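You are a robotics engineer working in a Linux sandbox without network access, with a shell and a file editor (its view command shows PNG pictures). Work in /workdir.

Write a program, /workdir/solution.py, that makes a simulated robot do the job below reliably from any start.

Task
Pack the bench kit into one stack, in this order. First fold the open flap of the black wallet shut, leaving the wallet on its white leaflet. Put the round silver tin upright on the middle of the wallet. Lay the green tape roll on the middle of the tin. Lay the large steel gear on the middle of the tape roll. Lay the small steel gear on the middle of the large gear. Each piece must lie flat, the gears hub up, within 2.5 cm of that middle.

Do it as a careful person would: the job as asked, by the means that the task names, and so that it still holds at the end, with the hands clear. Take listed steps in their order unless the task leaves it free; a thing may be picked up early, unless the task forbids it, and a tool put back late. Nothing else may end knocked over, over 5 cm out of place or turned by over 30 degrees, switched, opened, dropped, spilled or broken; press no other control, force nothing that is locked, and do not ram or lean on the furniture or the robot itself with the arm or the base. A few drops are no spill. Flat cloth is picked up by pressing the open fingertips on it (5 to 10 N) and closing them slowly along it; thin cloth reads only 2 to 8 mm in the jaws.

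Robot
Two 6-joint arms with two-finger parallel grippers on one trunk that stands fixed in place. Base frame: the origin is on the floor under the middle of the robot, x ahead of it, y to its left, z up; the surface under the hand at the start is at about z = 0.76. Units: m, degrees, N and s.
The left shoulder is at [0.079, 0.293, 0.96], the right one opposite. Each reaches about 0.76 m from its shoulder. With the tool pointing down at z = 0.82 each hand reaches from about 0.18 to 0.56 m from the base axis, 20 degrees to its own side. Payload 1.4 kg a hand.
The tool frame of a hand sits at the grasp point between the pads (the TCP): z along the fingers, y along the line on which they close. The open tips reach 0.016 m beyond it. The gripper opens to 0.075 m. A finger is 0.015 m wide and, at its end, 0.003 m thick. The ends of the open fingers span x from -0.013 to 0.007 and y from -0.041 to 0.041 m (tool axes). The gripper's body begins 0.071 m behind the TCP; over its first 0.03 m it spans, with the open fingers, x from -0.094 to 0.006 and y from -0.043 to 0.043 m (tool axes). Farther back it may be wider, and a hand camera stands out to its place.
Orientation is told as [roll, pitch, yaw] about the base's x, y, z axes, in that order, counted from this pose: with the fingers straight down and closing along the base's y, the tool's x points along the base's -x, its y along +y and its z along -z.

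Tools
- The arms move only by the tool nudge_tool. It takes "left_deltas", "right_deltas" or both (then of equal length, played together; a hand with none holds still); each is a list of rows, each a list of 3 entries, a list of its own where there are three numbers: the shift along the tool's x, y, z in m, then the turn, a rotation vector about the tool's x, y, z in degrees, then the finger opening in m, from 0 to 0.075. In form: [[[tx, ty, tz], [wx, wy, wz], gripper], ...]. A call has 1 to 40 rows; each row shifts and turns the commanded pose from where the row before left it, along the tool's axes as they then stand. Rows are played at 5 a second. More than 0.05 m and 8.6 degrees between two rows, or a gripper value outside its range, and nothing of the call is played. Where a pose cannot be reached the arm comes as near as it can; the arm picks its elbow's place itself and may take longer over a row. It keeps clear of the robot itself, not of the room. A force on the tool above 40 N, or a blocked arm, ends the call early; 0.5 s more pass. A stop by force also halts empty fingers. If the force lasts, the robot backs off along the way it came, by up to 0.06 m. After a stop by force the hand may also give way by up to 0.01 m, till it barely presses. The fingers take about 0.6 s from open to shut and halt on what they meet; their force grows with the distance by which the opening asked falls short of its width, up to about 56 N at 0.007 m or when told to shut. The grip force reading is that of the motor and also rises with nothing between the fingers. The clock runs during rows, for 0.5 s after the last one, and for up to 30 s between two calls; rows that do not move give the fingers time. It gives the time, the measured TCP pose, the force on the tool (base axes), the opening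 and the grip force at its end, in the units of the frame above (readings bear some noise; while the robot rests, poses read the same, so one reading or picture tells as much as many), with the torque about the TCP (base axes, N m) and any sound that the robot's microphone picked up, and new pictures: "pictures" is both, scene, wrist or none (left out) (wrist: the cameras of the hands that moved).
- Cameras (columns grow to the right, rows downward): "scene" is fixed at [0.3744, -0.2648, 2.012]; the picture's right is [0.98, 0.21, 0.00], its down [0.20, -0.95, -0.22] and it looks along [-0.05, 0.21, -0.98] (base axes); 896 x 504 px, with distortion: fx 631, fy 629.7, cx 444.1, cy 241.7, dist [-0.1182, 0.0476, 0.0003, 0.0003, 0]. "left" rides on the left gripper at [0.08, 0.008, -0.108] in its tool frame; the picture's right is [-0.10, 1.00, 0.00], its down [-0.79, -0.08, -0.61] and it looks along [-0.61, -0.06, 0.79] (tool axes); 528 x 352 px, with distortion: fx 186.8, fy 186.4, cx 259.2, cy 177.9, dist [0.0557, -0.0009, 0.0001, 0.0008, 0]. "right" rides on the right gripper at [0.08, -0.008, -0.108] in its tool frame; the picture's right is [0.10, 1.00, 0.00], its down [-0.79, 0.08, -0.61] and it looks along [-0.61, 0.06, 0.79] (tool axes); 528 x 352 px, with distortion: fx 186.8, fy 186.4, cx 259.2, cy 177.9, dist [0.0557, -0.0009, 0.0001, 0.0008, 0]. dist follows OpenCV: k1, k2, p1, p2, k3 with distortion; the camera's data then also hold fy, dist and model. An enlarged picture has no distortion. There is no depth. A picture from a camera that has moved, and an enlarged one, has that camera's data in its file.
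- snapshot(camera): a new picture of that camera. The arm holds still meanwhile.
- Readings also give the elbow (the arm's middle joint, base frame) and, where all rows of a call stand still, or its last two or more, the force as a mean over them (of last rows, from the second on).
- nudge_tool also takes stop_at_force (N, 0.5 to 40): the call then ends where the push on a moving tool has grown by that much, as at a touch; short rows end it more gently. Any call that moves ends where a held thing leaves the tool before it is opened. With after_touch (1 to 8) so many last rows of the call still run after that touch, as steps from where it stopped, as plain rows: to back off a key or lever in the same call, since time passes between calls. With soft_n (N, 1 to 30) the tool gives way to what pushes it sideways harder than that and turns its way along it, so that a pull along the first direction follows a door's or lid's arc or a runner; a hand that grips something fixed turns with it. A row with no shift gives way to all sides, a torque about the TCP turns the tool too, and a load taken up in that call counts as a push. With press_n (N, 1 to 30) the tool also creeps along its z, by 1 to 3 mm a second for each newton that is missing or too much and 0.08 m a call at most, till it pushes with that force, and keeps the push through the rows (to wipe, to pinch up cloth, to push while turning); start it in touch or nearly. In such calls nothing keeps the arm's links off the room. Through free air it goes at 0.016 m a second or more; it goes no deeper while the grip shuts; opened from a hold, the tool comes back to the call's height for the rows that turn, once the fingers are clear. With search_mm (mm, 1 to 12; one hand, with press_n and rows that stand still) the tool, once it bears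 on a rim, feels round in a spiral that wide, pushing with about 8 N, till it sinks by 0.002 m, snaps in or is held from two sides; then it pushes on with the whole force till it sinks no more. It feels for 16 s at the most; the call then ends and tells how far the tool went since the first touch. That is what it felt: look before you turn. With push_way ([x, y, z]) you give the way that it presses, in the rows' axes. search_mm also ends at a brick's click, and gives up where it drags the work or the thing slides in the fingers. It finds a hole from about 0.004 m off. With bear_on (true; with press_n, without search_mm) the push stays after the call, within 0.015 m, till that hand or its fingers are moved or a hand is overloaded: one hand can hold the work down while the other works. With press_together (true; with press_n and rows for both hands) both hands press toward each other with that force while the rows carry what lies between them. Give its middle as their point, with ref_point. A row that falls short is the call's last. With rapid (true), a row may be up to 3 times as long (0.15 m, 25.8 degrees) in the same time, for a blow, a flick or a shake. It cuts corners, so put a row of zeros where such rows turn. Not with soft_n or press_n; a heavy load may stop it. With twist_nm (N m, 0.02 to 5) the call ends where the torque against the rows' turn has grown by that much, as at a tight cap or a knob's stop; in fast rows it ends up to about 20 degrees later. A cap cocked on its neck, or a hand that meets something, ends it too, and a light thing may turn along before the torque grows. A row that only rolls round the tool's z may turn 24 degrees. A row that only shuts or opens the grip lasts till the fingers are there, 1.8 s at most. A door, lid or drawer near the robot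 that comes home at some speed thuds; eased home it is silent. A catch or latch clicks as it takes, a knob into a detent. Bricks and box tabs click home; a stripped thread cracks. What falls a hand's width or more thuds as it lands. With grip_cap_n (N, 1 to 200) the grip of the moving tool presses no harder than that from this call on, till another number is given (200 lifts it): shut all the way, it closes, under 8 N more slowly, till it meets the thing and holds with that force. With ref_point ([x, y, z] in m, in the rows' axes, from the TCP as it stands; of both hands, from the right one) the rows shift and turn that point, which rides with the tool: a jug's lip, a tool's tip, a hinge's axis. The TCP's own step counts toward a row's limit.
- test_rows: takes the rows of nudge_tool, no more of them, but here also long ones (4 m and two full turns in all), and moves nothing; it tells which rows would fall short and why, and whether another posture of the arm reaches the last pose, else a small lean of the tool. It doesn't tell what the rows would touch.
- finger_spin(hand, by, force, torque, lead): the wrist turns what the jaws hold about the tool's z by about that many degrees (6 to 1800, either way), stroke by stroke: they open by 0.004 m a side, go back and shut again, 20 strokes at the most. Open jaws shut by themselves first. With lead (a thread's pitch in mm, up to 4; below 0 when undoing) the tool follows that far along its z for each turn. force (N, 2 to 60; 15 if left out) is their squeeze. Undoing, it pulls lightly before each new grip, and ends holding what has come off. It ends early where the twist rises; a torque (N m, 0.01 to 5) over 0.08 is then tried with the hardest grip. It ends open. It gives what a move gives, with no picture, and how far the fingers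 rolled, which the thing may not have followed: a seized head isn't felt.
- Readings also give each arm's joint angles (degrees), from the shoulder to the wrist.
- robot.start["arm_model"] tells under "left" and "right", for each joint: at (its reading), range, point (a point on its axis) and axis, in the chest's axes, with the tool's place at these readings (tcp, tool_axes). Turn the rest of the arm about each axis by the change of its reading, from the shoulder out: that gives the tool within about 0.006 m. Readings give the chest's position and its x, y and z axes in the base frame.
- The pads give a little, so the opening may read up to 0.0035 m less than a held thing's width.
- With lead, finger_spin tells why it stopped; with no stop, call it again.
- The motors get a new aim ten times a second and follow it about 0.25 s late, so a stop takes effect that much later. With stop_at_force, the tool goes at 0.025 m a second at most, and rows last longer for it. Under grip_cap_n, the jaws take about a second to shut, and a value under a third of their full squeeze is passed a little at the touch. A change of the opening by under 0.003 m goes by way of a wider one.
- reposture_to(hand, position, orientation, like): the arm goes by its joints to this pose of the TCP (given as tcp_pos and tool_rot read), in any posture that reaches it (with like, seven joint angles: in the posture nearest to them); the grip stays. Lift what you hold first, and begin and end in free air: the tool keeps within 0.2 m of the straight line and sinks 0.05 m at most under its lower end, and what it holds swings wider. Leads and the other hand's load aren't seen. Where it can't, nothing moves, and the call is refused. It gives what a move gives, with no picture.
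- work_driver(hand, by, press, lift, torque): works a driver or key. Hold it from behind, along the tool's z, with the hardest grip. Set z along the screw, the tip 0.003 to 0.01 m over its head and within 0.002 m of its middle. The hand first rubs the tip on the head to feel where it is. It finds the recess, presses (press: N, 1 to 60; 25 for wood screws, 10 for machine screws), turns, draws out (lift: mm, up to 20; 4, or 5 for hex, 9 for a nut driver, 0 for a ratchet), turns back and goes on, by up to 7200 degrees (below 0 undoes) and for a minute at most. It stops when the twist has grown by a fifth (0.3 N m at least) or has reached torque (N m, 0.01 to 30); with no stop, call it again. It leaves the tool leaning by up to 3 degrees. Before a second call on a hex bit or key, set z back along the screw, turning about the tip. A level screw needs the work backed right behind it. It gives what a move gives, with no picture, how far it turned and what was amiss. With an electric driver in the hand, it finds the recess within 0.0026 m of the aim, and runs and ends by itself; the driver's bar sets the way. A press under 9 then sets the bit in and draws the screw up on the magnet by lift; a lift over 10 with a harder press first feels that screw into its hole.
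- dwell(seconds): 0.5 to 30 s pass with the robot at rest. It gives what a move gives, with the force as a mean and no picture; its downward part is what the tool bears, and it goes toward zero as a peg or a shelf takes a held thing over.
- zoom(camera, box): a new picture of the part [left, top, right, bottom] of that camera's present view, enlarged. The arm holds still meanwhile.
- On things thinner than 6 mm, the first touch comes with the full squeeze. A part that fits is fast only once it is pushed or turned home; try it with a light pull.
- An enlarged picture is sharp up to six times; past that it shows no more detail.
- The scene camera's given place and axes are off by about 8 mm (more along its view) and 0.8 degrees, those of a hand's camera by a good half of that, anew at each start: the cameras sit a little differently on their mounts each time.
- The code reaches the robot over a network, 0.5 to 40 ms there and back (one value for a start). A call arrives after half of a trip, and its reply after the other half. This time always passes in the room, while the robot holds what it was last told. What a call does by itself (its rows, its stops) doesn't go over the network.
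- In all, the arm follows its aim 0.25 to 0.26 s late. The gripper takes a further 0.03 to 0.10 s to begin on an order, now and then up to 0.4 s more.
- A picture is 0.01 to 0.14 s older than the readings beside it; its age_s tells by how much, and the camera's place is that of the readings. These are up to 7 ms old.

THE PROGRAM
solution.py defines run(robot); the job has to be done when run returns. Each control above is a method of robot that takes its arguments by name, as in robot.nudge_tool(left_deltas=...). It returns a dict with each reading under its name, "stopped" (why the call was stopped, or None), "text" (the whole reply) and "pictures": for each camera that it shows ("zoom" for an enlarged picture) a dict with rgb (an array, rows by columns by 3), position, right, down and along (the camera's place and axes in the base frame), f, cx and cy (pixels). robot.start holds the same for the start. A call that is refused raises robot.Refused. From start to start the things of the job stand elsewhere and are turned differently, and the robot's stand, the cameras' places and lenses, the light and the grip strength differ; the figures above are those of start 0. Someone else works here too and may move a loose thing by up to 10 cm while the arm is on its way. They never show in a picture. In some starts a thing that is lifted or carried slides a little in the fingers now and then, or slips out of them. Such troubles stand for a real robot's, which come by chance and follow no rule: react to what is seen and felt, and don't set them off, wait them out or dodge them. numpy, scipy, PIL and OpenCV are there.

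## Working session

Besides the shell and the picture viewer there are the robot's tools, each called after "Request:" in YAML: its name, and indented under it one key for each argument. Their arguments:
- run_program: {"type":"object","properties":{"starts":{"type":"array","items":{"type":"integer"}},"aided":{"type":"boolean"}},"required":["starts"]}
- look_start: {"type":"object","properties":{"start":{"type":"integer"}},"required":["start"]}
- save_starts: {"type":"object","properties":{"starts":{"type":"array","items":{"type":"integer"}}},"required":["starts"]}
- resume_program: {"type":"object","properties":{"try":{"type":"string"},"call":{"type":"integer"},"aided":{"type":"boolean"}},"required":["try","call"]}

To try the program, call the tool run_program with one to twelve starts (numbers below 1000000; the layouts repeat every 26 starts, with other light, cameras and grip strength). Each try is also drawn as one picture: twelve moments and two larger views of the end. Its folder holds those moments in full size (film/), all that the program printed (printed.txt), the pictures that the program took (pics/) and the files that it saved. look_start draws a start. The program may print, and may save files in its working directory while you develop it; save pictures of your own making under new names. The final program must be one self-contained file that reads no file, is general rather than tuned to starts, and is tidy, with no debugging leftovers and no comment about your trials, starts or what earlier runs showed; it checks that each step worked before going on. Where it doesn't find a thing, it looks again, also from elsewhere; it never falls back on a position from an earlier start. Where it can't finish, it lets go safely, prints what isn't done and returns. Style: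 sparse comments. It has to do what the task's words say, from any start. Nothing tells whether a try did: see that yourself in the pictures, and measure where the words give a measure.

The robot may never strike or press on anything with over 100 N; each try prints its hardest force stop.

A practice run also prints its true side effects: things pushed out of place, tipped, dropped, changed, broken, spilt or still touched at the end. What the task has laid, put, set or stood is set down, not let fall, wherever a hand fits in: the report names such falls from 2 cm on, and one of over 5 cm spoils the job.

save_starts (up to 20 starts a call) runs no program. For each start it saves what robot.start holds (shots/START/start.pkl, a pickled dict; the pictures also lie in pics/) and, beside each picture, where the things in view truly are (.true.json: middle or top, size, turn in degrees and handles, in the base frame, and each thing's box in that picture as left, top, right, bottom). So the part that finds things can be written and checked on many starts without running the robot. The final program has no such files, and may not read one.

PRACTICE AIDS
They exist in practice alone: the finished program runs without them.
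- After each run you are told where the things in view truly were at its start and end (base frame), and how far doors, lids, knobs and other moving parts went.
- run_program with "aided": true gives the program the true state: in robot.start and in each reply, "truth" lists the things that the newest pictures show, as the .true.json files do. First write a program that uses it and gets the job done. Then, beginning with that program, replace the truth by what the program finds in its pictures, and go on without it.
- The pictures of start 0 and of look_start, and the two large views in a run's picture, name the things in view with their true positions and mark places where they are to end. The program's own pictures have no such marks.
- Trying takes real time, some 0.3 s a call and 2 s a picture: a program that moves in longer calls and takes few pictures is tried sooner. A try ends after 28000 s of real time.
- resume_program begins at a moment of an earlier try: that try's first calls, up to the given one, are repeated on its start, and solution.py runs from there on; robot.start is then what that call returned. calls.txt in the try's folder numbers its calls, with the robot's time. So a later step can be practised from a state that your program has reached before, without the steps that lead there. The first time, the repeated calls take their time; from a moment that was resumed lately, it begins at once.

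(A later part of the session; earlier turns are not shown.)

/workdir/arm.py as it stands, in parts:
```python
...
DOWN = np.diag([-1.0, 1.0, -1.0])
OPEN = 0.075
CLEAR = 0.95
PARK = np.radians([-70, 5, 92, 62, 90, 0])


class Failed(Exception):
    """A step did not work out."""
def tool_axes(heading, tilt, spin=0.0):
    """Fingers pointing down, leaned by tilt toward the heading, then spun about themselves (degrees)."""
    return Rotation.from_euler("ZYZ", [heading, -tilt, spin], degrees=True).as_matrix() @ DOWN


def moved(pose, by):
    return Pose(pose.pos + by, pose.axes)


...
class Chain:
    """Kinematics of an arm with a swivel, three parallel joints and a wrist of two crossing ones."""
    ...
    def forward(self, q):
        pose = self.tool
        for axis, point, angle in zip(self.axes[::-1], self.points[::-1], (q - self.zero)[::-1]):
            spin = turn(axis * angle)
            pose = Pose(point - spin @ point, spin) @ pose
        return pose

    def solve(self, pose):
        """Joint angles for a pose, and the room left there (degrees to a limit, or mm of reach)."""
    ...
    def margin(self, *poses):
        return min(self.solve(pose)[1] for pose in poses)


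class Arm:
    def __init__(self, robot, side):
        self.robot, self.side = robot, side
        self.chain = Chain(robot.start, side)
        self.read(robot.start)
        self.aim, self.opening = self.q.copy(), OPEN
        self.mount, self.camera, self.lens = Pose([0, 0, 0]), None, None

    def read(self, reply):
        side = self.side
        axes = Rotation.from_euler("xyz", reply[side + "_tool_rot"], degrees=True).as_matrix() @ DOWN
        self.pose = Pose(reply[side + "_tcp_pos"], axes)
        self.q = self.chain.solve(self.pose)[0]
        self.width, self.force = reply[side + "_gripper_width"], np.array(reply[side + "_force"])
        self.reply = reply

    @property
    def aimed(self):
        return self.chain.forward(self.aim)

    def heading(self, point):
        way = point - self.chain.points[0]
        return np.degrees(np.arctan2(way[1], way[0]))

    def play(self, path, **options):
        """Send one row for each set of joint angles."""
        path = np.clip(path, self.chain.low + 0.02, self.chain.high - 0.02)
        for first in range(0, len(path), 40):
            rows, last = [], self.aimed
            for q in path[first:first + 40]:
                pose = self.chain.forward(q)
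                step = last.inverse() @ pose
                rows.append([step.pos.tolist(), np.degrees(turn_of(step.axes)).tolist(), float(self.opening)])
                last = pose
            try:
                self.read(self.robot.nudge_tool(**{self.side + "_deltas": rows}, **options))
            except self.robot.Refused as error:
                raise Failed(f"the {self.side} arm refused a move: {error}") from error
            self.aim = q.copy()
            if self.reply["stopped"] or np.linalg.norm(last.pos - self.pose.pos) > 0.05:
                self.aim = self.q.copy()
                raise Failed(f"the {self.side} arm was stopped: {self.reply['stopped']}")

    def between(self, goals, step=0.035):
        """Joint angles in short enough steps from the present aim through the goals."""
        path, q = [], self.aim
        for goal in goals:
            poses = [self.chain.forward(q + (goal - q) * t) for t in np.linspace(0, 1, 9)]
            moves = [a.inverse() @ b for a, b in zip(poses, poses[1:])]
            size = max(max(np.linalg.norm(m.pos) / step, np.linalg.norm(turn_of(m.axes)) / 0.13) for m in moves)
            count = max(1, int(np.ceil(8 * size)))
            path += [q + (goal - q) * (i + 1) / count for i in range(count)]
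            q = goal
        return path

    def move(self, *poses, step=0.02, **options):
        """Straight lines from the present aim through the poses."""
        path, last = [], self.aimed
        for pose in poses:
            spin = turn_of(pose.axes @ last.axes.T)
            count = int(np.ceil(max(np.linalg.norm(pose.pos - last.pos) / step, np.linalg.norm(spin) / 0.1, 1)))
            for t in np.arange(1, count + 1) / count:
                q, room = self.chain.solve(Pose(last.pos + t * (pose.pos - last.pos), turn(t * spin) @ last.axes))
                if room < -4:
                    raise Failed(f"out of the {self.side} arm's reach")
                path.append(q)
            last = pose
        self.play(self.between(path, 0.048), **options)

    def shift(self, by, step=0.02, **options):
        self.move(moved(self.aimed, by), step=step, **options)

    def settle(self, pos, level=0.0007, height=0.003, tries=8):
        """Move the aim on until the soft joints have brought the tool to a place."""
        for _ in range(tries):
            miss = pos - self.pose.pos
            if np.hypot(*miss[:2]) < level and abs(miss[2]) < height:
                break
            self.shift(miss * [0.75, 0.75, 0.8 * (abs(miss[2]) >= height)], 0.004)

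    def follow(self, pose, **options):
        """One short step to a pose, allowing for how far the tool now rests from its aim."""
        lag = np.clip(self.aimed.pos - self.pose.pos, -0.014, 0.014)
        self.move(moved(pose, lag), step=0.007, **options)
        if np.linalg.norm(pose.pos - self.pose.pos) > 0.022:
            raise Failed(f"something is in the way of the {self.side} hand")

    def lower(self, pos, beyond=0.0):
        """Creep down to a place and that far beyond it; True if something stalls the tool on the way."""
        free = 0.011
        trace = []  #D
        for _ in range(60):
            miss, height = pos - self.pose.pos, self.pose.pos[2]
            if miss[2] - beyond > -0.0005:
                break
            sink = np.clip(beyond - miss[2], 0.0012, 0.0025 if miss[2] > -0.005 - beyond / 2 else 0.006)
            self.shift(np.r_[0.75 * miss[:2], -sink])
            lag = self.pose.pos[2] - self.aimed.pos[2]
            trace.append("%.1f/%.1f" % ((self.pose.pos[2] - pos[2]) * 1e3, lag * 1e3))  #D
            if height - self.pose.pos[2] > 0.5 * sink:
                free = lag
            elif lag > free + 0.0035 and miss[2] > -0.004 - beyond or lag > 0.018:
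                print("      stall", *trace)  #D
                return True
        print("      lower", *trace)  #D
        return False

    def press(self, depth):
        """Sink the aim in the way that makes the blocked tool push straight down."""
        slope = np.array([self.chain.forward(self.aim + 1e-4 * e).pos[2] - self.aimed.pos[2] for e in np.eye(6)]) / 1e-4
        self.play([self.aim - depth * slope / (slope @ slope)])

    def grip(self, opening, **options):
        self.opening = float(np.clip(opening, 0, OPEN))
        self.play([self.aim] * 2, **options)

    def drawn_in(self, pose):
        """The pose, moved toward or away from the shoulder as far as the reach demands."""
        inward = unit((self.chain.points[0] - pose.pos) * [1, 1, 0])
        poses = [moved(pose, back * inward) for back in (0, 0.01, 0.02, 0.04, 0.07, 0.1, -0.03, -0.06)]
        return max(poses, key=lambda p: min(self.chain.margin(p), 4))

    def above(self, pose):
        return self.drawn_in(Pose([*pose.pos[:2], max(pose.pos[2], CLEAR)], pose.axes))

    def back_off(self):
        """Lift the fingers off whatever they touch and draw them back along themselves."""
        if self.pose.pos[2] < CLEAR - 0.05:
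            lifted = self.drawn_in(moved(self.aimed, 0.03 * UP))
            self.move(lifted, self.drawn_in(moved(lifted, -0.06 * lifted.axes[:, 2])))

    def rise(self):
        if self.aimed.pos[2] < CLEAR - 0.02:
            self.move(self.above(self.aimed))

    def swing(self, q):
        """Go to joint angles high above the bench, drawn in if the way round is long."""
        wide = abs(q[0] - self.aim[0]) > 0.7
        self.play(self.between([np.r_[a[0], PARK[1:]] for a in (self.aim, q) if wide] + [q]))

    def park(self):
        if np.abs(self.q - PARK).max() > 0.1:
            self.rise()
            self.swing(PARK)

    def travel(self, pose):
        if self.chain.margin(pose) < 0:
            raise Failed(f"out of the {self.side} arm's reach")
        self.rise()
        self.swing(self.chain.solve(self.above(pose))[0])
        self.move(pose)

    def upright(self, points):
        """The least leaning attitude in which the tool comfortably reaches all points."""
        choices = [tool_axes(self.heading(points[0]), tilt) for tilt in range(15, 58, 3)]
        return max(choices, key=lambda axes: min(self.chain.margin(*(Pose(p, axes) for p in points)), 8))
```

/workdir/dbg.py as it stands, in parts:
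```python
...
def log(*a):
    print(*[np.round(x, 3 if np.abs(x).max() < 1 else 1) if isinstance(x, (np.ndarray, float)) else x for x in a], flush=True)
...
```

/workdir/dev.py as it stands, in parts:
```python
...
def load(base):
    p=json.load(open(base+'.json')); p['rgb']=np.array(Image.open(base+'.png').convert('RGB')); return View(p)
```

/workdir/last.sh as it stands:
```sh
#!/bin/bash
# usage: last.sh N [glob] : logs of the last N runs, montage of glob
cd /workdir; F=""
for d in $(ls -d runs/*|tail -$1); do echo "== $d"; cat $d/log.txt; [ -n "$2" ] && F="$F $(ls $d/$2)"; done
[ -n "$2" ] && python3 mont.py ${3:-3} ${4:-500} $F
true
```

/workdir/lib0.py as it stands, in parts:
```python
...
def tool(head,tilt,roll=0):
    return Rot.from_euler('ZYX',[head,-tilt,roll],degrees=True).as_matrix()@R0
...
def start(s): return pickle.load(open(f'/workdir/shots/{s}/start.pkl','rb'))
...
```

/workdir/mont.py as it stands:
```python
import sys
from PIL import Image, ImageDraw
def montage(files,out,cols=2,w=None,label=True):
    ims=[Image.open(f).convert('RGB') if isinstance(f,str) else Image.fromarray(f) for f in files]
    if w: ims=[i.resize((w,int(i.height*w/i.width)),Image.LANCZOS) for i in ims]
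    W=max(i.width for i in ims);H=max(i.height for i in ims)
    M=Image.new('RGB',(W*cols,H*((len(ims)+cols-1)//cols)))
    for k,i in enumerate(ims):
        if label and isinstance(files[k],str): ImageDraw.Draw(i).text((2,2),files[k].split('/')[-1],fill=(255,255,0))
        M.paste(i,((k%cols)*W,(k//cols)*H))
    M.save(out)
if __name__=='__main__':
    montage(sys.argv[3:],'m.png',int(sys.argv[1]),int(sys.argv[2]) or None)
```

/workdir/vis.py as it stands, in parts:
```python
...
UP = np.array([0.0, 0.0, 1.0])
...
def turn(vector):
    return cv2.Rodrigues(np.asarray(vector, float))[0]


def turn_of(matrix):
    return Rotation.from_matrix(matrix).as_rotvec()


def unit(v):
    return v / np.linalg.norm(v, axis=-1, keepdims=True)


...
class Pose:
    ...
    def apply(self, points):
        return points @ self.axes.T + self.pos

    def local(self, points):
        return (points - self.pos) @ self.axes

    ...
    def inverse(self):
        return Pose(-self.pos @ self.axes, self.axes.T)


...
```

View /workdir/start0/pics/000_scene.png

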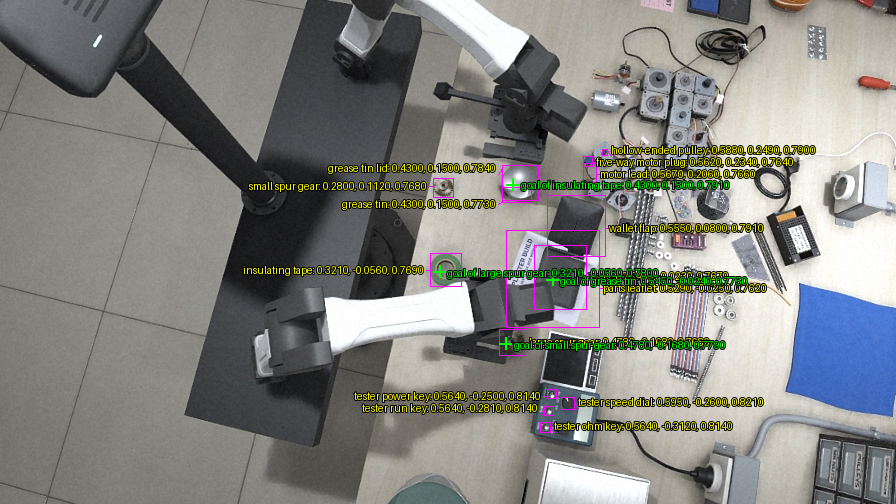

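```bash
cd /workdir && ls runs | tail -20 && cat runs/021_start0/log.txt | cut -c1-200 | head -70 && cat t_fit.py t_view.py
```

```text
020_start1
020_start10
020_start17
020_start20
020_start21
020_start3
020_start4
020_start6
021_start0
021_start1
021_start12
021_start17
021_start20
021_start4
021_start6
021_start9
022_start1
022_start20
023_start1
023_start20
fingers left 0.986 [ 3.6 -2.1 -3. ]
fingers right 0.99 [ 2.8 -5.6 -2.6]
scene wallet 0.808 [0.562 0.036 0.771] yaw 84.6 angle 151.2
wallet left 0.984 off [-6.3 -0.9 -3.7] angle 149.5 skew [ 1.5 -2.   2.8]
{'side': 'left', 'turned': -30, 'tilt': 62, 'spin': 70, 'across': -0.022, 'slant': np.float64(0.13), 'gap': 50, 'room': 42, 'low': 35, 'risk': 9.0} (15, 28, -45, 0, 28) 60.0
wallet right 0.95 off [-11.7  -3.2   4.7] angle 151.4 skew [ 0.1 -2.7  0.7]
      stall 44.0/10.0 36.8/8.8 31.2/9.2 24.9/8.9 18.6/8.6 13.1/9.1 7.2/9.2 3.4/7.9 -0.2/6.8 -2.5/7.0 -3.9/8.1 -4.5/10.0 -4.4/12.6
pinned [ 5.5  3.6 -4.8] [2.9 1.2 4.2]
viewpoint 4.43 [-85. -10. 109.] [0. 0. 0.]
wallet left 0.861 off [-3.7 -0.4 -5.8] angle 147.9 skew [-1.5 -0.  -2.1]
      lower 10.7/4.7 5.7/5.7 -1.3/4.5
under [-1.5  0.9 -1.4] [-6.8  1.5  3.4]
scene wallet 0.953 [0.56  0.04  0.771] yaw 90.2 angle 30.1
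wallet left 0.997 off [-5.4 -3.5  0.2] angle 29.1 skew [-3.9  0.4  0.7]
      stall 12.6/11.8 5.2/10.4 4.9/12.6 5.0/15.2
pressed [ 1.6 -1.7  4.3] [-4.1  2.9  3.9]
scene wallet 0.943 [0.561 0.037 0.771] yaw 89.7 angle 3.7
wallet left 0.972 off [-5.3  0.2 -0.1] angle 0.0 skew [-0.  -0.3  2.2]
dragged [-4.1 -0.8  0. ] -5.1
scene wallet 0.98 [0.561 0.035 0.771] yaw 89.7 angle 2.8
found green tape roll [ 0.331 -0.05   0.765] 0.885
found large gear [ 0.49  -0.164  0.76 ] 0.476
found silver tin [0.441 0.159 0.761] 0.907
PLAN silver tin right 0.0 33 33
see silver tin 0.912 off [-10.2  -4.6   2. ] lean [2.  0.4]
      lower 11.1/9.1 5.4/9.4 -1.0/8.3
see silver tin 0.84 off [ 0.7  2.3 -0.4] lean [1.8 0.2]
      lower -4.4/2.9
at grip [0.1 0.5 2.1] [-6.2 -4.9  0.7]
gripped 70.6
see silver tin 0.809 off [0.299 0.046 0.807] lean [-1.4  2.4]
wallet right 0.952 off [-11.6  -2.7   7.9] angle 0.0 skew [-1.9  0.8  0.1]
place 0 miss [ 23.5  11.6 -30.6] tip [ 3.3 -3.2]
      lower 7.8/-0.3 -2.6/-4.7
see silver tin 0.794 off [-0.81  -0.436  0.965] lean [ 2.4 -2.1]
wallet right 0.996 off [ 1.1  0.2 -2.4] angle 0.0 skew [-1.8  0.9  0.2]
place 1 miss [  6.6   2.3 -10.6] tip [-0.6  1.2]
      lower 11.4/-0.1 5.9/0.4 2.7/3.0 0.2/3.0
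see silver tin 0.802 off [ 1.7  0.2 -1.6] lean [ 2.  -1.9]
wallet right 0.992 off [ 1.8  0.6 -2.4] angle 0.956 skew [-2.3  1.3 -0.1]
place 2 miss [ -1.4  -0.6 -11.6] tip [0.32  0.511]
      stall 4.7/2.1 2.1/2.0 0.3/2.7 0.8/5.7 0.4/7.8
see silver tin 0.82 off [ 0.068  0.667 -0.215] lean [ 2.3 -2.5]
wallet right 0.975 off [ 2.6 -0.7 -0.5] angle 0.0 skew [-1.7  1.5  0.9]
place 3 miss [-1.5 -2.9 -0.1] tip [-0.688  0.895]
scene wallet 0.557 [ 0.593 -0.228  0.771] yaw 86.6 angle 15.0
stacked? silver tin 0.365 [  5.6 -18.6  -0.2]
found small gear [0.291 0.124 0.76 ] 0.391
found silver tin [ 0.565 -0.018  0.761] 0.907
PLAN silver tin right -30.0 33 33
see silver tin 0.804 off [-13.2  -8.9  19.6] lean [ 1.6 -0.2]
      lower 11.3/9.3 4.8/8.8 1.6/8.1 0.9/8.9 -1.0/8.2
see silver tin 0.812 off [ 2.5  1.9 -0.7] lean [ 1.9 -1. ]
      lower -3.3/3.1
at grip [-0.1  0.6 -1.2] [-5.  -3.2  1. ]
gripped 70.7
see silver tin 0.896 off [1.2 0.2 0.6] lean [-0.3  1.9]
wallet right 0.87 off [ -1.7 -11.8   9. ] angle 0.149 skew [-0.5 -0.3 -2.1]
place 0 miss [ 36.1 -11.9 -30.9] tip [ 0.7 -1.5]
FAILED the right arm was stopped: None
scene wallet 0.745 [0.554 0.045 0.771] yaw 99.0 angle 1.7
stacked? silver tin 0.479 [ -9.7 -25.6  -0. ]
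found silver tin [ 0.624 -0.053  0.757] 0.805
PLAN silver tin right -15.0 36 36
   poor 0.531
see silver tin 0.531 off [-12.8  -3.6  -0.6] lean [5.9 4.6]
FAILED the silver tin is not where it should be
scene wallet 0.744 [0.554 0.045 0.771] yaw 99.1 angle 1.6
stacked? silver tin 0.473 [ -9.8 -25.6  -0. ]
found silver tin [ 0.617 -0.129  0.752] 0.843
import pickle,sys,time
from vis import *
from mont import montage
N={'grease tin':TIN,'insulating tape':TAPE,'large spur gear':LARGE,'small spur gear':SMALL}
def draw(view,shape,pose,im=None,hidden=None,col=(255,0,0)):
    im=view.rgb.copy() if im is None else im
    for u in drawn(shape,pose,view,view)[1]:
        x,y=int(round(u[0])),int(round(u[1]))
        if 0<=x<im.shape[1] and 0<=y<im.shape[0]: im[y,x]=col
    return im
if __name__=='__main__':
  ims=[];F=[]
  for s in (0,1,3):
    st,T,D=pickle.load(open(f'runs/006_start{s}/data.pkl','rb'))
    for i,d in enumerate(D):
        if d[0]=='wrist' and d[3] is not None:
            _,n,r,z,side,tilt=d[:6]
            v=View(z['pictures']['zoom']);c=np.array([*T[n]['centre'][:2],.76]);t=time.time()
            if not v.inside(v.project(c),60): continue
            p=locate(N[n],v,Pose(c),.02,.05,.006)
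            nrm=p.axes[:,2]
            print(s,side,n[:6],tilt,'sc %.2f'%p.score,'d',(p.pos-c)*1e3,'lean',np.degrees(np.cross(UP,nrm))[:2],'%.1fs'%(time.time()-t))
            F.append((s,side,n,tilt,d[2],z,p.pos,p.axes,c))
            if s==0: ims.append(draw(v,N[n],p))
  montage(ims[:12],'m.png',3)
  pickle.dump(F,open('fits.pkl','wb'))
from fold import *
from lib0 import start,truth
import time,sys
np.set_printoptions(precision=3,suppress=True,linewidth=200)
class R: pass
class G:
    def risk(self,p): return 0.
for n in range(26):
    r=R();r.start=start(n);T=truth(n);arms=[Arm(r,'left'),Arm(r,'right')]
    if 'wallet flap' not in T: print(n,'no');continue
    y=np.radians(T['wallet']['yaw']);hinge=Pose(T['wallet flap']['pivot'],turn(y*UP));angle=T['wallet flap']['now']
    for a in arms:
        v=View(r.start['pictures'][a.side]);a.camera=a.pose.inverse()@Pose(v.pos,v.axes)
    t=time.time()
    s,h,u=plan_fold(arms,hinge,angle,G())
    print(n,hinge.pos[:2],round(T['wallet']['yaw']),list(s.info.values()),h and h.info,u,end=' ')
    viewpoint(s.arm,hinge@s.entry(angle)[0],hinge,angle,h)
```

```bash
cd /workdir && head -135 runs/021_start0/calls.txt | cut -c1-70 | awk '{printf "%s | ", $0} NR%3==0{print ""}' | cut -c1-230; ls runs/021_start0 | head -50 | tr '\n' ' '
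```

```text
1 4.8 s nudge_tool | 2 9.7 s nudge_tool | 3 9.7 s snapshot | 
4 9.8 s zoom | 5 10.0 s snapshot | 6 10.0 s zoom | 
7 10.2 s snapshot | 8 14.1 s zoom | 9 20.0 s nudge_tool | 
10 20.7 s nudge_tool | 11 20.7 s zoom | 12 32.5 s nudge_tool | 
13 38.5 s nudge_tool | 14 39.2 s nudge_tool | 15 39.2 s zoom | 
16 42.0 s nudge_tool | 17 43.7 s nudge_tool | 18 44.5 s nudge_tool | 
19 45.2 s nudge_tool | 20 45.9 s nudge_tool | 21 46.6 s nudge_tool | 
22 47.4 s nudge_tool | 23 48.1 s nudge_tool | 24 48.8 s nudge_tool | 
25 49.5 s nudge_tool | 26 50.3 s nudge_tool | 27 51.0 s nudge_tool | 
28 51.7 s nudge_tool | 29 52.4 s nudge_tool | 30 53.2 s nudge_tool | 
31 53.9 s nudge_tool | 32 59.1 s nudge_tool | 33 59.8 s nudge_tool | 
34 59.8 s zoom | 35 63.1 s nudge_tool | 36 63.9 s nudge_tool | 
37 64.6 s nudge_tool | 38 65.3 s nudge_tool | 39 65.3 s zoom | 
40 66.3 s nudge_tool | 41 67.2 s nudge_tool | 42 68.1 s nudge_tool | 
43 68.9 s nudge_tool | 44 68.9 s zoom | 45 69.8 s nudge_tool | 
46 71.0 s nudge_tool | 47 72.1 s nudge_tool | 48 73.0 s nudge_tool | 
49 74.0 s nudge_tool | 50 74.9 s nudge_tool | 51 75.8 s nudge_tool | 
52 76.7 s nudge_tool | 53 77.7 s nudge_tool | 54 78.6 s nudge_tool | 
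55 79.5 s nudge_tool | 56 80.4 s nudge_tool | 57 81.3 s nudge_tool | 
58 81.4 s zoom | 59 82.9 s nudge_tool | 60 84.5 s nudge_tool | 
61 89.6 s nudge_tool | 62 90.5 s nudge_tool | 63 91.5 s nudge_tool | 
64 92.4 s nudge_tool | 65 93.3 s nudge_tool | 66 94.2 s nudge_tool | 
67 95.2 s nudge_tool | 68 96.5 s nudge_tool | 69 102.4 s nudge_tool | 
70 102.4 s snapshot | 71 103.2 s zoom | 72 109.5 s nudge_tool | 
73 110.2 s nudge_tool | 74 110.2 s zoom | 75 115.0 s nudge_tool | 
76 116.6 s nudge_tool | 77 117.9 s nudge_tool | 78 118.8 s nudge_tool | 
79 119.8 s nudge_tool | 80 120.7 s nudge_tool | 81 121.4 s nudge_tool | 
82 122.3 s nudge_tool | 83 123.1 s nudge_tool | 84 123.8 s nudge_tool | 
85 124.5 s nudge_tool | 86 125.2 s nudge_tool | 87 126.0 s nudge_tool | 
88 127.1 s nudge_tool | 89 129.1 s nudge_tool | 90 134.8 s nudge_tool | 
91 134.8 s snapshot | 92 135.6 s zoom | 93 141.9 s nudge_tool | 
94 142.6 s nudge_tool | 95 142.6 s zoom | 96 152.1 s nudge_tool | 
97 152.1 s snapshot | 98 152.3 s zoom | 99 152.5 s zoom | 
100 153.4 s zoom | 101 161.5 s nudge_tool | 102 163.1 s nudge_tool | 
103 163.1 s zoom | 104 165.1 s nudge_tool | 105 165.9 s nudge_tool | 
106 166.6 s nudge_tool | 107 167.3 s nudge_tool | 108 167.3 s zoom | 
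109 168.2 s nudge_tool | 110 169.3 s nudge_tool | 111 170.2 s nudge_tool | 
112 171.0 s nudge_tool | 113 171.9 s nudge_tool | 114 172.6 s nudge_tool | 
115 173.6 s nudge_tool | 116 174.3 s nudge_tool | 117 175.4 s nudge_tool | 
118 176.6 s nudge_tool | 119 179.7 s nudge_tool | 120 179.7 s zoom | 
121 181.8 s nudge_tool | 122 182.5 s nudge_tool | 123 183.2 s nudge_tool | 
124 183.2 s zoom | 125 184.7 s nudge_tool | 126 185.4 s nudge_tool | 
127 186.2 s nudge_tool | 128 186.9 s nudge_tool | 129 187.6 s nudge_tool | 
130 187.6 s zoom | 131 188.9 s nudge_tool | 132 189.6 s nudge_tool | 
133 190.4 s nudge_tool | 134 191.1 s nudge_tool | 135 191.8 s nudge_tool | 
calls.txt d01_scene.jpg d02_hand.jpg d03_hand.jpg d04_hand.jpg d05_peekoutside.jpg d06_peekunder.jpg d07_peekleave.jpg d08_scene.jpg d09_hand.jpg d10_scene.jpg d11_hand.jpg d12_scene.jpg d13_piece.jpg d14_piece.jpg d15_piece.jpg d16_hand.jpg d17_piece.jpg d18_hand.jpg d19_piece.jpg d20_hand.jpg d21_piece.jpg d22_hand.jpg d23_scene.jpg d24_stack.jpg d25_piece.jpg d26_piece.jpg d27_piece.jpg d28_hand.jpg d29_scene.jpg d30_stack.jpg d31_piece.jpg d32_scene.jpg d33_stack.jpg d34_piece.jpg d35_piece.jpg d36_scene.jpg d37_stack.jpg d38_piece.jpg d39_scene.jpg d40_stack.jpg d41_piece.jpg d42_scene.jpg d43_stack.jpg d44_piece.jpg d45_scene.jpg d46_stack.jpg d47_piece.jpg d48_scene.jpg d49_stack.jpg 
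```

```bash
cd /workdir && cat > t_lag4.py <<'E'
import pickle,numpy as np
from arm import *
from lib0 import start
class R: pass
np.set_printoptions(precision=2,suppress=True,linewidth=200)
for s in (1,20):
    r=R();r.start=start(s);a=Arm(r,'left')
    D=pickle.load(open(f'runs/023_start{s}/data.pkl','rb'))
    for tag in (0,1):
        A=np.degrees([d[1] for d in D if d[0]==tag]);Q=np.degrees([d[2] for d in D if d[0]==tag])
        L=A-Q
        print(s,tag,'mid',(np.percentile(L,92,0)+np.percentile(L,8,0))/2,'half',(np.percentile(L,92,0)-np.percentile(L,8,0))/2,'q',Q.mean(0))
E
python3 t_lag4.py; cat lib0.py | head -30
```

```text
1 0 mid [ 0.01 -0.05 -0.2  -0.01 -0.03 -0.05] half [0.25 0.83 0.58 0.33 0.5  0.34] q [20.62 18.15 94.54 47.27 90.29  0.24]
1 1 mid [-0.02 -0.08 -0.17 -0.03 -0.12  0.02] half [0.24 0.98 0.71 0.39 0.41 0.33] q [21.   44.8  66.74 20.54 90.39 -0.65]
20 0 mid [ 0.09 -0.05  0.06 -0.2   0.    0.07] half [0.26 0.79 0.65 0.43 0.4  0.3 ] q [20.55 18.13 94.4  47.44 90.26  0.12]
20 1 mid [-0.   -0.06 -0.13 -0.1  -0.06 -0.01] half [0.25 1.09 0.75 0.42 0.37 0.37] q [21.   44.76 66.78 20.64 90.37 -0.63]
import numpy as np, json, pickle
from scipy.spatial.transform import Rotation as Rot
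R0=np.diag([-1.,1,-1]); Z=np.array([0,0,1.])
def rot(rpy): return Rot.from_euler('xyz',rpy,degrees=True).as_matrix()@R0
def rpy(R): return Rot.from_matrix(R@R0).as_euler('xyz',degrees=True)
def rv(v): return Rot.from_rotvec(v).as_matrix()
def logR(R): return Rot.from_matrix(R).as_rotvec()
def tool(head,tilt,roll=0):
    return Rot.from_euler('ZYX',[head,-tilt,roll],degrees=True).as_matrix()@R0
class Kin:
    def __init__(s,start,side):
        m=start['arm_model'][side]; s.idx=[i for i in range(7) if np.linalg.norm(m['axis'][i])>.5]
        A=np.array(start['chest axes']).T; o=np.array(start['chest position'])
        s.at=np.radians(np.array(m['at'])[s.idx]); s.rng=np.radians(np.array(m['range'])[s.idx])
        s.pt=np.array(m['point'])[s.idx]@A.T+o; s.ax=np.array(m['axis'])[s.idx]@A.T
        s.ax/=np.linalg.norm(s.ax,axis=1)[:,None]
        s.p=A@np.array(m['tcp'])+o; s.R=Rot.from_matrix(A@np.array(m['tool_axes']).T).as_matrix()
    def fk(s,q):
        R=np.eye(3);t=np.zeros(3);W=[];P=[]
        for w,p,d in zip(s.ax,s.pt,q-s.at):
            W.append(R@w);P.append(R@p+t)
            K=np.array([[0,-w[2],w[1]],[w[2],0,-w[0]],[-w[1],w[0],0]])
            E=np.eye(3)+np.sin(d)*K+(1-np.cos(d))*K@K
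            t=t+R@(p-E@p);R=R@E
        p=R@s.p+t;W=np.array(W);P=np.array(P)
        return p,R@s.R,np.vstack([np.cross(W,p-P).T,W.T]),P
    def ik(s,p,R,q=None):
        q=s.at.copy() if q is None else q.copy()
        for i in range(60):
            a,B,J,_=s.fk(q); e=np.r_[p-a,.2*logR(R@B.T)]
```

```bash
cd /workdir && cat > t_lag5.py <<'E'
import pickle,numpy as np
from scipy.optimize import least_squares
from PIL import Image,ImageDraw
np.set_printoptions(precision=2,suppress=True,linewidth=200)
im=Image.new('RGB',(1500,520),'white');d=ImageDraw.Draw(im)
for s in (1,20):
    D=pickle.load(open(f'runs/023_start{s}/data.pkl','rb'))
    for tag in (0,1):
        A=np.degrees([x[1] for x in D if x[0]==tag]);Q=np.degrees([x[2] for x in D if x[0]==tag])
        L=A-Q;dq=np.diff(Q,axis=0);da=np.diff(A,axis=0)
        for j in range(6):
            ox,oy=125+250*j,130+260*tag
            d.line([ox-120,oy,ox+120,oy],fill='gray');d.line([ox,oy-120,ox,oy+120],fill='gray')
            for i in range(len(dq)):
                x,y=ox+np.clip(dq[i,j],-1.5,1.5)*80,oy-L[i+1,j]*100
                d.ellipse([x-2,y-2,x+2,y+2],fill='red' if s==1 else 'blue')
im.save('m.png')
E
python3 t_lag5.py
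```

```text
(no output)
```

View /workdir/m.png

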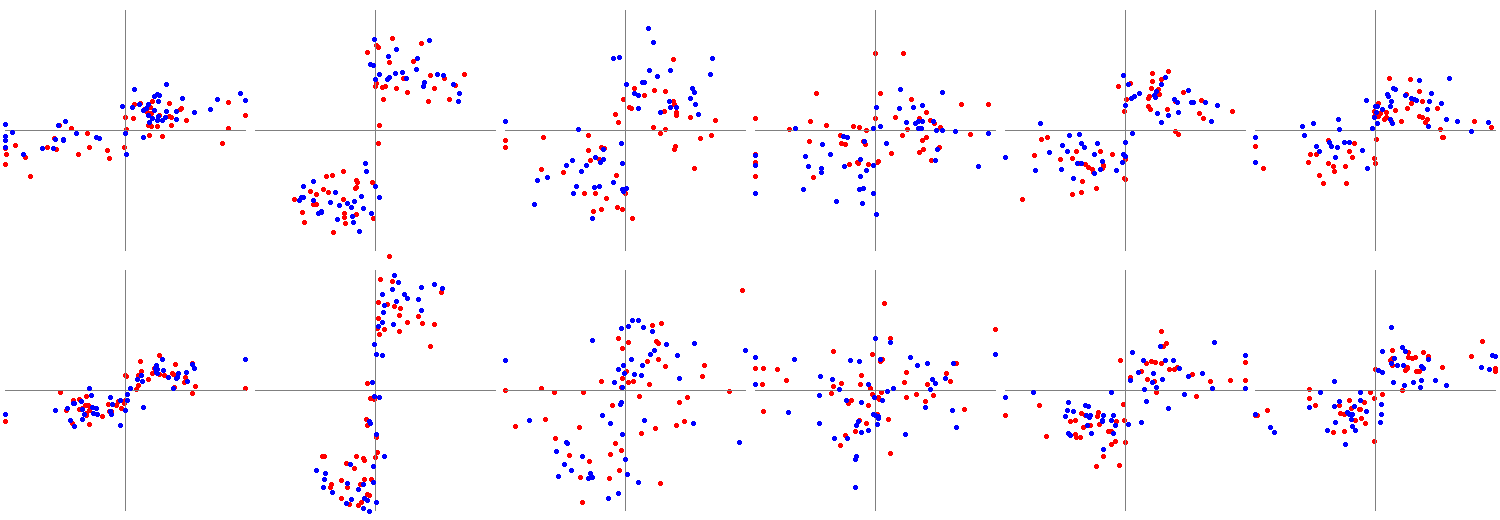

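```bash
cd /workdir && mkdir -p old && cp arm.py task.py eyes.py wal.py vis.py fold.py srch.py old/ && python3 - <<'E'
s=open('arm.py').read()
s=s.replace('''PARK = np.radians([-70, 5, 92, 62, 90, 0])
''','''PARK = np.radians([-70, 5, 92, 62, 90, 0])
STICK = np.radians([0.2, 0, 0.34, 0.2, 0.22, 0.18])
CREEP = 0.1
''')
s=s.replace('''        return min(self.solve(pose)[1] for pose in poses)
''','''        return min(self.solve(pose)[1] for pose in poses)

    def sticking(self, q):
        """How far each joint's aim has to lead before it slips; for the shoulder that grows with the reach."""
        wrist = self.forward(q).apply(self.tool.local(self.points[4]))
        return STICK + [0, 0.033 * np.hypot(*(wrist - self.points[1])[:2]), 0, 0, 0, 0]
''')
a=s.index('class Arm:')
s=s[:a]+'''class Arm:
    def __init__(self, robot, side):
        self.robot, self.side = robot, side
        self.chain = Chain(robot.start, side)
        self.read(robot.start)
        self.aim, self.lead, self.axes, self.opening = self.q.copy(), np.zeros(6), self.pose.axes, OPEN
        self.mount, self.camera, self.lens = Pose([0, 0, 0]), None, None

    def read(self, reply):
        side = self.side
        axes = Rotation.from_euler("xyz", reply[side + "_tool_rot"], degrees=True).as_matrix() @ DOWN
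        self.pose = Pose(reply[side + "_tcp_pos"], axes)
        self.q = self.chain.solve(self.pose)[0]
        self.width = reply[side + "_gripper_width"]
        self.force = np.array(reply[side + "_force"])  #D

    @property
    def here(self):
        """The tool's measured place, with the attitude that it was last given."""
        return Pose(self.pose.pos, self.axes)

    def heading(self, point):
        way = point - self.chain.points[0]
        return np.degrees(np.arctan2(way[1], way[0]))

    def play(self, path, **options):
        """Send one row for each set of joint angles."""
        path = np.clip(path, self.chain.low + 0.02, self.chain.high - 0.02)
        for first in range(0, len(path), 40):
            rows, aim, lead, last = [], self.aim, self.lead, self.chain.forward(self.aim)
            for q in path[first:first + 40]:
                pose, most = self.chain.forward(q), self.chain.sticking(q)
                step = last.inverse() @ pose
                rows.append([step.pos.tolist(), np.degrees(turn_of(step.axes)).tolist(), float(self.opening)])
                aim, lead, last = q, np.clip(lead + (1 - CREEP) * (q - aim), -most, most), pose
            try:
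                reply = self.robot.nudge_tool(**{self.side + "_deltas": rows}, **options)
            except self.robot.Refused as error:
                raise Failed(f"the {self.side} arm refused a move: {error}") from error
            self.read(reply)
            self.aim, self.lead = aim, lead
            if reply["stopped"] or np.linalg.norm(last.pos - self.pose.pos) > 0.05:
                print("STOP", reply["text"])  #D
                self.aim, self.lead, self.axes = self.q.copy(), np.zeros(6), self.pose.axes
                raise Failed(f"the {self.side} arm did not get through ({reply['stopped'] or 'held back'})")

    def between(self, goals, step=0.04):
        """Joint angles in short enough steps from the present aim through the goals."""
        path, q = [], self.aim
        for goal in goals:
            poses = [self.chain.forward(q + (goal - q) * t) for t in np.linspace(0, 1, 5)]
            moves = [a.inverse() @ b for a, b in zip(poses, poses[1:])]
            size = max(max(np.linalg.norm(m.pos) / step, np.linalg.norm(turn_of(m.axes)) / 0.13) for m in moves)
            count = max(1, int(np.ceil(4 * size)))
            path += [q + (goal - q) * (i + 1) / count for i in range(count)]
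            q = goal
        return path

    def move(self, *poses, step=0.02):
        """Straight lines through the poses, with the aim ahead by what the joints' friction takes up."""
        path, last, lead = [], self.here, self.lead
        before = self.chain.solve(last)[0]
        sag = np.clip(self.aim - before - lead, -0.02, 0.02)
        for pose in poses:
            spin = turn_of(pose.axes @ last.axes.T)
            count = int(np.ceil(max(np.linalg.norm(pose.pos - last.pos) / step, np.linalg.norm(spin) / 0.1, 1)))
            for t in np.arange(1, count + 1) / count:
                q, room = self.chain.solve(Pose(last.pos + t * (pose.pos - last.pos), turn(t * spin) @ last.axes))
                if room < -4:
                    raise Failed(f"out of the {self.side} arm's reach")
                most = self.chain.sticking(q)
                ahead = np.clip(lead + (1 / CREEP - 1) * (q - before), -most, most)
                if abs(ahead - lead)[1] > 0.006:
                    path.append(before + sag + ahead)
                path.append(q + sag + ahead)
                before, lead = q, ahead
            last = pose
        self.play(self.between(path))
        self.axes = last.axes

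    def shift(self, by, step=0.02):
        self.move(moved(self.here, by), step=step)

    def settle(self, pos, level=0.001, height=0.002, tries=3):
        """Go to a place, correcting until the soft joints have brought the tool there."""
        for _ in range(tries):
            miss = pos - self.pose.pos
            if np.hypot(*miss[:2]) < level and abs(miss[2]) < height:
                break
            self.shift(miss, 0.006)

    def follow(self, pose):
        """One short, slow step."""
        self.move(pose, step=0.007)
        print("      follow", np.round((self.pose.pos - pose.pos) * 1e3, 1))  #D
        if np.linalg.norm(pose.pos - self.pose.pos) > 0.016:
            raise Failed(f"something is in the way of the {self.side} hand")

    def lower(self, pos, beyond=0.0):
        """Creep down to a place and that far beyond it; True if something stalls the tool on the way."""
        short = 0.0
        trace = []  #D
        for _ in range(20):
            miss, height = pos - self.pose.pos, self.pose.pos[2]
            if miss[2] - beyond > -0.0008:
                break
            sink = min(beyond - miss[2], max(0.003, -0.75 * miss[2] - beyond / 2), 0.016)
            self.shift(np.r_[miss[:2] * (short == 0), -sink], 0.005)
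            sunk = height - self.pose.pos[2]
            short = 0.0 if sunk > 0.55 * sink and sink - sunk < 0.004 else short + sink - sunk
            trace.append("%.1f(%.1f)" % ((self.pose.pos[2] - pos[2]) * 1e3, (sink - sunk) * 1e3))  #D
            if short > 0.0045 and sunk < 0.55 * sink:
                print("      stall", *trace)  #D
                return True
        print("      lower", *trace, np.round((self.pose.pos - pos)[:2] * 1e3, 1))  #D
        return False

    def press(self, depth):
        """Sink the aim in the way that makes the blocked tool push straight down."""
        height = self.chain.forward(self.aim).pos[2]
        slope = np.array([self.chain.forward(self.aim + 1e-4 * e).pos[2] - height for e in np.eye(6)]) / 1e-4
        self.play([self.aim - depth * slope / (slope @ slope)])

    def grip(self, opening, **options):
        self.opening = float(np.clip(opening, 0, OPEN))
        self.play([self.aim] * 2, **options)

    def drawn_in(self, pose):
        """The pose, moved toward or away from the shoulder as far as the reach demands."""
        inward = unit((self.chain.points[0] - pose.pos) * [1, 1, 0])
        poses = [moved(pose, back * inward) for back in (0, 0.01, 0.02, 0.04, 0.07, 0.1, -0.03, -0.06)]
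        return max(poses, key=lambda p: min(self.chain.margin(p), 4))

    def above(self, pose):
        return self.drawn_in(Pose([*pose.pos[:2], max(pose.pos[2], CLEAR)], pose.axes))

    def back_off(self):
        """Lift the fingers off whatever they touch and draw them back along themselves."""
        if self.pose.pos[2] < CLEAR - 0.05:
            lifted = self.drawn_in(moved(self.here, 0.025 * UP))
            self.move(lifted, self.drawn_in(moved(lifted, -0.06 * lifted.axes[:, 2])))

    def rise(self):
        if self.pose.pos[2] < CLEAR - 0.02:
            self.move(self.above(self.here), step=0.03)

    def swing(self, q):
        """Go to joint angles high above the bench, drawn in if the way round is long."""
        wide = abs(q[0] - self.aim[0]) > 0.7
        self.play(self.between([np.r_[a[0], PARK[1:]] for a in (self.aim, q) if wide] + [q]))
        self.axes = self.chain.forward(q).axes

    def park(self):
        if np.abs(self.q - PARK).max() > 0.1:
            self.rise()
            self.swing(PARK)

    def travel(self, pose):
        if self.chain.margin(pose) < 0:
            raise Failed(f"out of the {self.side} arm's reach")
        self.rise()
        self.swing(self.chain.solve(self.above(pose))[0])
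        self.move(pose)

    def upright(self, points):
        """The least leaning attitude in which the tool comfortably reaches all points."""
        choices = [tool_axes(self.heading(points[0]), tilt) for tilt in range(15, 58, 3)]
        return max(choices, key=lambda axes: min(self.chain.margin(*(Pose(p, axes) for p in points)), 8))
'''
open('arm.py','w').write(s)
E
cat > solution.py <<'E'
import sys; sys.path.insert(0,'/workdir')
from task import *
def run(robot):
    sys.stdout=open('log.txt','w')
    arms=[Arm(robot,'left'),Arm(robot,'right')]
    a,b=arms; b.park()
    rng=np.random.default_rng(1)
    for tag,(p,tilt) in enumerate([([.33,.15,.90],15),([.62,0.08,.92],48)]):
        p=np.array(p); ax=tool_axes(a.heading(p),tilt); a.travel(Pose(p,ax)); log('travel',(a.pose.pos-p)*1e3)
        for size in (0.002,0.006,0.015):
            E=[]
            for i in range(7):
                g=p+rng.normal(size=3)*size*0.7; a.move(Pose(g,ax),step=0.007); E.append((a.pose.pos-g)*1e3)
            log(size,'rms',np.sqrt(np.mean(np.square(E),0)),'max',np.abs(E).max(0))
        a.move(Pose(p+.02*UP,ax)); a.lower(p-0.01*UP+[.004,.002,0],0.006)
        a.move(Pose(p+.0*UP,ax)); a.lower(p-0.004*UP+[-.004,.002,0])
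    sys.stdout.close(); sys.stdout=sys.__stdout__
E
```

```text
(no output)
```

Request:
run_program:
  starts: [1,20]

```text
start 1: the program ran to its end; ended at 76 s after 70 calls; force stops 0; side effects: none; picture: runs/024_start1/film.png
truly, at the start (base frame, m): wallet flap middle [0.674, -0.088, 0.791], turned to 150.3 degrees (shut 0.0, open 175.0); grease tin middle [0.53, 0.15, 0.773], turned -90.0 degrees; wallet middle [0.659, 0.015, 0.767], turned -82.0 degrees; insulating tape middle [0.453, -0.033, 0.769], turned 153.0 degrees; grease tin lid middle [0.53, 0.15, 0.784], turned -90.0 degrees; large spur gear middle [0.569, -0.21, 0.768], turned -129.0 degrees; small spur gear middle [0.451, 0.182, 0.768], turned 157.0 degrees; measuring jug middle [0.49, -0.53, 0.858], turned -90.0 degrees; motor lead middle [0.667, 0.206, 0.766]; five-way motor plug middle [0.662, 0.234, 0.764], turned -13.0 degrees; pinion middle [0.693, 0.171, 0.79], turned to -0.0 degrees (shut 0.0, open 360.0); hollow-ended pulley middle [0.688, 0.249, 0.79], turned to 0.0 degrees (shut 0.0, open 360.0); brass-pinion round stepper motor middle [0.692, 0.173, 0.771], turned -146.0 degrees; ferrite-lead round stepper motor middle [0.69, 0.249, 0.77], turned -91.0 degrees; parts leaflet middle [0.674, 0.02, 0.762], its own corners [[0.591, 0.092, 0.76], [0.591, 0.08, 0.761], [0.744, 0.091, 0.772], [0.747, 0.102, 0.76]], 52% lying open; brushed motor middle [0.674, 0.369, 0.779], turned 91.0 degrees
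truly, at the end (base frame, m): wallet flap middle [0.674, -0.088, 0.791], turned to 150.3 degrees (shut 0.0, open 175.0); grease tin middle [0.53, 0.15, 0.773], turned -90.0 degrees; wallet middle [0.659, 0.015, 0.767], turned -82.0 degrees; insulating tape middle [0.453, -0.033, 0.769], turned 153.0 degrees; grease tin lid middle [0.53, 0.15, 0.784], turned -90.0 degrees; large spur gear middle [0.569, -0.21, 0.768], turned -129.0 degrees; small spur gear middle [0.451, 0.182, 0.768], turned 157.0 degrees; pinion middle [0.693, 0.171, 0.79], turned to -0.0 degrees (shut 0.0, open 360.0); parts leaflet middle [0.674, 0.02, 0.762], its own corners [[0.591, 0.092, 0.76], [0.591, 0.08, 0.761], [0.744, 0.091, 0.772], [0.747, 0.102, 0.76]], 52% lying open; brass-pinion round stepper motor middle [0.692, 0.173, 0.771], turned -146.0 degrees; motor lead middle [0.667, 0.206, 0.766]; end-stop block middle [0.754, 0.105, 0.774], turned -89.0 degrees; end-stop lead middle [0.747, 0.164, 0.782]; black-faced round stepper motor middle [0.741, 0.162, 0.768], turned -160.0 degrees; five-way motor plug middle [0.662, 0.234, 0.764], turned -13.0 degrees; thick guide rod middle [0.777, 0.091, 0.765], turned -91.0 degrees
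truly, parts that move: wallet flap turns from 0 (shut) to 175 (open) degrees: 150.3 at the start, 150.3 to 150.3 on the way, 150.3 at the end; pinion turns from 0 (shut) to 360 (open) degrees: -0 at the start, -0 to -0 on the way, -0 at the end; hollow-ended pulley turns from 0 (shut) to 360 (open) degrees: 0 at the start, 0 to 0 on the way, 0 at the end

start 20: the program ran to its end; ended at 77 s after 68 calls; force stops 0; side effects: none; picture: runs/024_start20/film.png
truly, at the start (base frame, m): wallet flap middle [0.705, -0.002, 0.792], turned to 149.7 degrees (shut 0.0, open 175.0); grease tin middle [0.48, 0.2, 0.773], turned -90.0 degrees; wallet middle [0.61, 0.039, 0.767], turned -23.0 degrees; insulating tape middle [0.384, -0.125, 0.769], turned -99.0 degrees; grease tin lid middle [0.48, 0.2, 0.784], turned -90.0 degrees; large spur gear middle [0.534, -0.227, 0.768], turned -117.0 degrees; small spur gear middle [0.458, -0.028, 0.768], turned 103.0 degrees; measuring jug middle [0.44, -0.48, 0.858], turned -90.0 degrees; tester power key middle [0.614, -0.2, 0.814], slid to -0.0 (shut 0.0, open 0.002); tester run key middle [0.614, -0.231, 0.814], slid to -0.0 (shut 0.0, open 0.002); tester ohm key middle [0.614, -0.262, 0.814], slid to -0.0 (shut 0.0, open 0.002); tester speed dial middle [0.645, -0.21, 0.821], turned to 0.0 degrees (shut 0.0, open 120.0); tester direction knob middle [0.645, -0.258, 0.821], turned to 0.0 degrees (shut 0.0, open 60.0); stepper tester middle [0.65, -0.18, 0.786], turned -90.0 degrees; parts leaflet middle [0.613, 0.054, 0.762], its own corners [[0.509, 0.021, 0.76], [0.519, 0.015, 0.761], [0.59, 0.153, 0.763], [0.581, 0.159, 0.76]], 52% lying open; pinion middle [0.643, 0.221, 0.79], turned to -0.0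 degrees (shut 0.0, open 360.0)
truly, at the end (base frame, m): wallet flap middle [0.705, -0.002, 0.792], turned to 149.7 degrees (shut 0.0, open 175.0); grease tin middle [0.48, 0.2, 0.773], turned -90.0 degrees; wallet middle [0.61, 0.039, 0.767], turned -23.0 degrees; insulating tape middle [0.384, -0.125, 0.769], turned -99.0 degrees; grease tin lid middle [0.48, 0.2, 0.784], turned -90.0 degrees; large spur gear middle [0.534, -0.227, 0.768], turned -117.0 degrees; small spur gear middle [0.458, -0.028, 0.768], turned 103.0 degrees; parts leaflet middle [0.613, 0.054, 0.762], its own corners [[0.509, 0.021, 0.76], [0.519, 0.015, 0.761], [0.59, 0.153, 0.763], [0.581, 0.159, 0.76]], 52% lying open; end-stop block middle [0.704, 0.154, 0.773], turned -90.0 degrees; pinion middle [0.643, 0.221, 0.79], turned to -0.0 degrees (shut 0.0, open 360.0); thick guide rod middle [0.727, 0.14, 0.765], turned -91.0 degrees; pinion middle [0.692, 0.209, 0.784], turned to -0.0 degrees (shut 0.0, open 360.0); thick guide rod middle [0.738, 0.133, 0.765], turned -91.0 degrees; thin guide rod middle [0.747, 0.089, 0.764], turned -91.0 degrees; brass-pinion round stepper motor middle [0.642, 0.222, 0.771], turned -146.0 degrees; end-stop lead middle [0.697, 0.213, 0.782]
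truly, parts that move: wallet flap turns from 0 (shut) to 175 (open) degrees: 149.7 at the start, 149.7 to 149.7 on the way, 149.7 at the end; tester power key slides from 0 (shut) to 2 (open) mm: -0 at the start, -0 to -0 on the way, -0 at the end; tester run key slides from 0 (shut) to 2 (open) mm: -0 at the start, -0 to -0 on the way, -0 at the end; tester ohm key slides from 0 (shut) to 2 (open) mm: -0 at the start, -0 to -0 on the way, -0 at the end; tester speed dial turns from 0 (shut) to 120 (open) degrees: 0 at the start, 0 to 0 on the way, 0 at the end; tester direction knob turns from 0 (shut) to 60 (open) degrees: 0 at the start, 0 to 0 on the way, 0 at the end; pinion turns from 0 (shut) to 360 (open) degrees: -0 at the start, -0 to -0 on the way, -0 at the end; pinion turns from 0 (shut) to 360 (open) degrees: -0 at the start, -0 to -0 on the way, -0 at the end
```

```bash
cd /workdir && ./last.sh 2
```

```text
== runs/024_start1
travel [ 0.3 -2.1  0.1]
0.002 rms [0.726 0.669 0.542] max [1.3 1.2 1.3]
0.006 rms [0.849 0.893 0.905] max [1.8 1.5 1.7]
0.015 rms [1.2 1.  1.5] max [2.2 1.6 2.7]
      lower 12.9(0.4) 6.8(0.6) 3.6(-0.2) 0.9(0.3) -2.1(-0.0) -5.7(-0.6) [-0.3  0.9]
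      lower 1.0(0.1) 0.1(0.1) [-0.9 -0.2]
travel [-0.2 -0.4  1.9]
0.002 rms [1.1 1.  2.4] max [2.  1.8 4.5]
0.006 rms [0.7 0.6 2.6] max [1.1 0.9 4.3]
0.015 rms [1.1 0.8 1. ] max [1.8 1.3 1.5]
      lower 12.5(-2.3) 6.4(0.3) 2.6(-0.8) -0.2(0.2) -1.3(1.9) -3.9(0.4) -5.1(0.9) -9.9(-3.9) [-1.5 -0.4]
      lower 3.9(2.6) -0.5(-1.4) [-0.7 -0.3]
== runs/024_start20
travel [1.5 1.3 0.7]
0.002 rms [0.392 0.665 0.577] max [0.6 1.2 0.9]
0.006 rms [0.646 0.683 0.799] max [1.  1.6 1.5]
0.015 rms [1.1 1.1 1.6] max [1.7 2.1 2.4]
      lower 13.8(-0.7) 6.7(0.3) 2.8(-0.9) 0.7(0.9) -2.7(-0.4) -5.5(0.2) [-0.7 -0.5]
      lower 0.8(0.2) 0.3(0.3) [0.8 0.2]
travel [ 1.4 -1.2  3.5]
0.002 rms [1.1 0.8 2.6] max [1.9 1.8 4.7]
0.006 rms [0.9 0.7 2.6] max [1.3 1.2 4.7]
0.015 rms [1.7 0.8 1.8] max [2.6 1.6 4.3]
      lower 21.8(4.4) 13.3(4.8) 6.9(0.6) 3.4(-0.5) 1.7(1.3) -3.6(-2.3) -6.1(-0.1) [0.8 1.6]
      stall 7.5(7.5)
```

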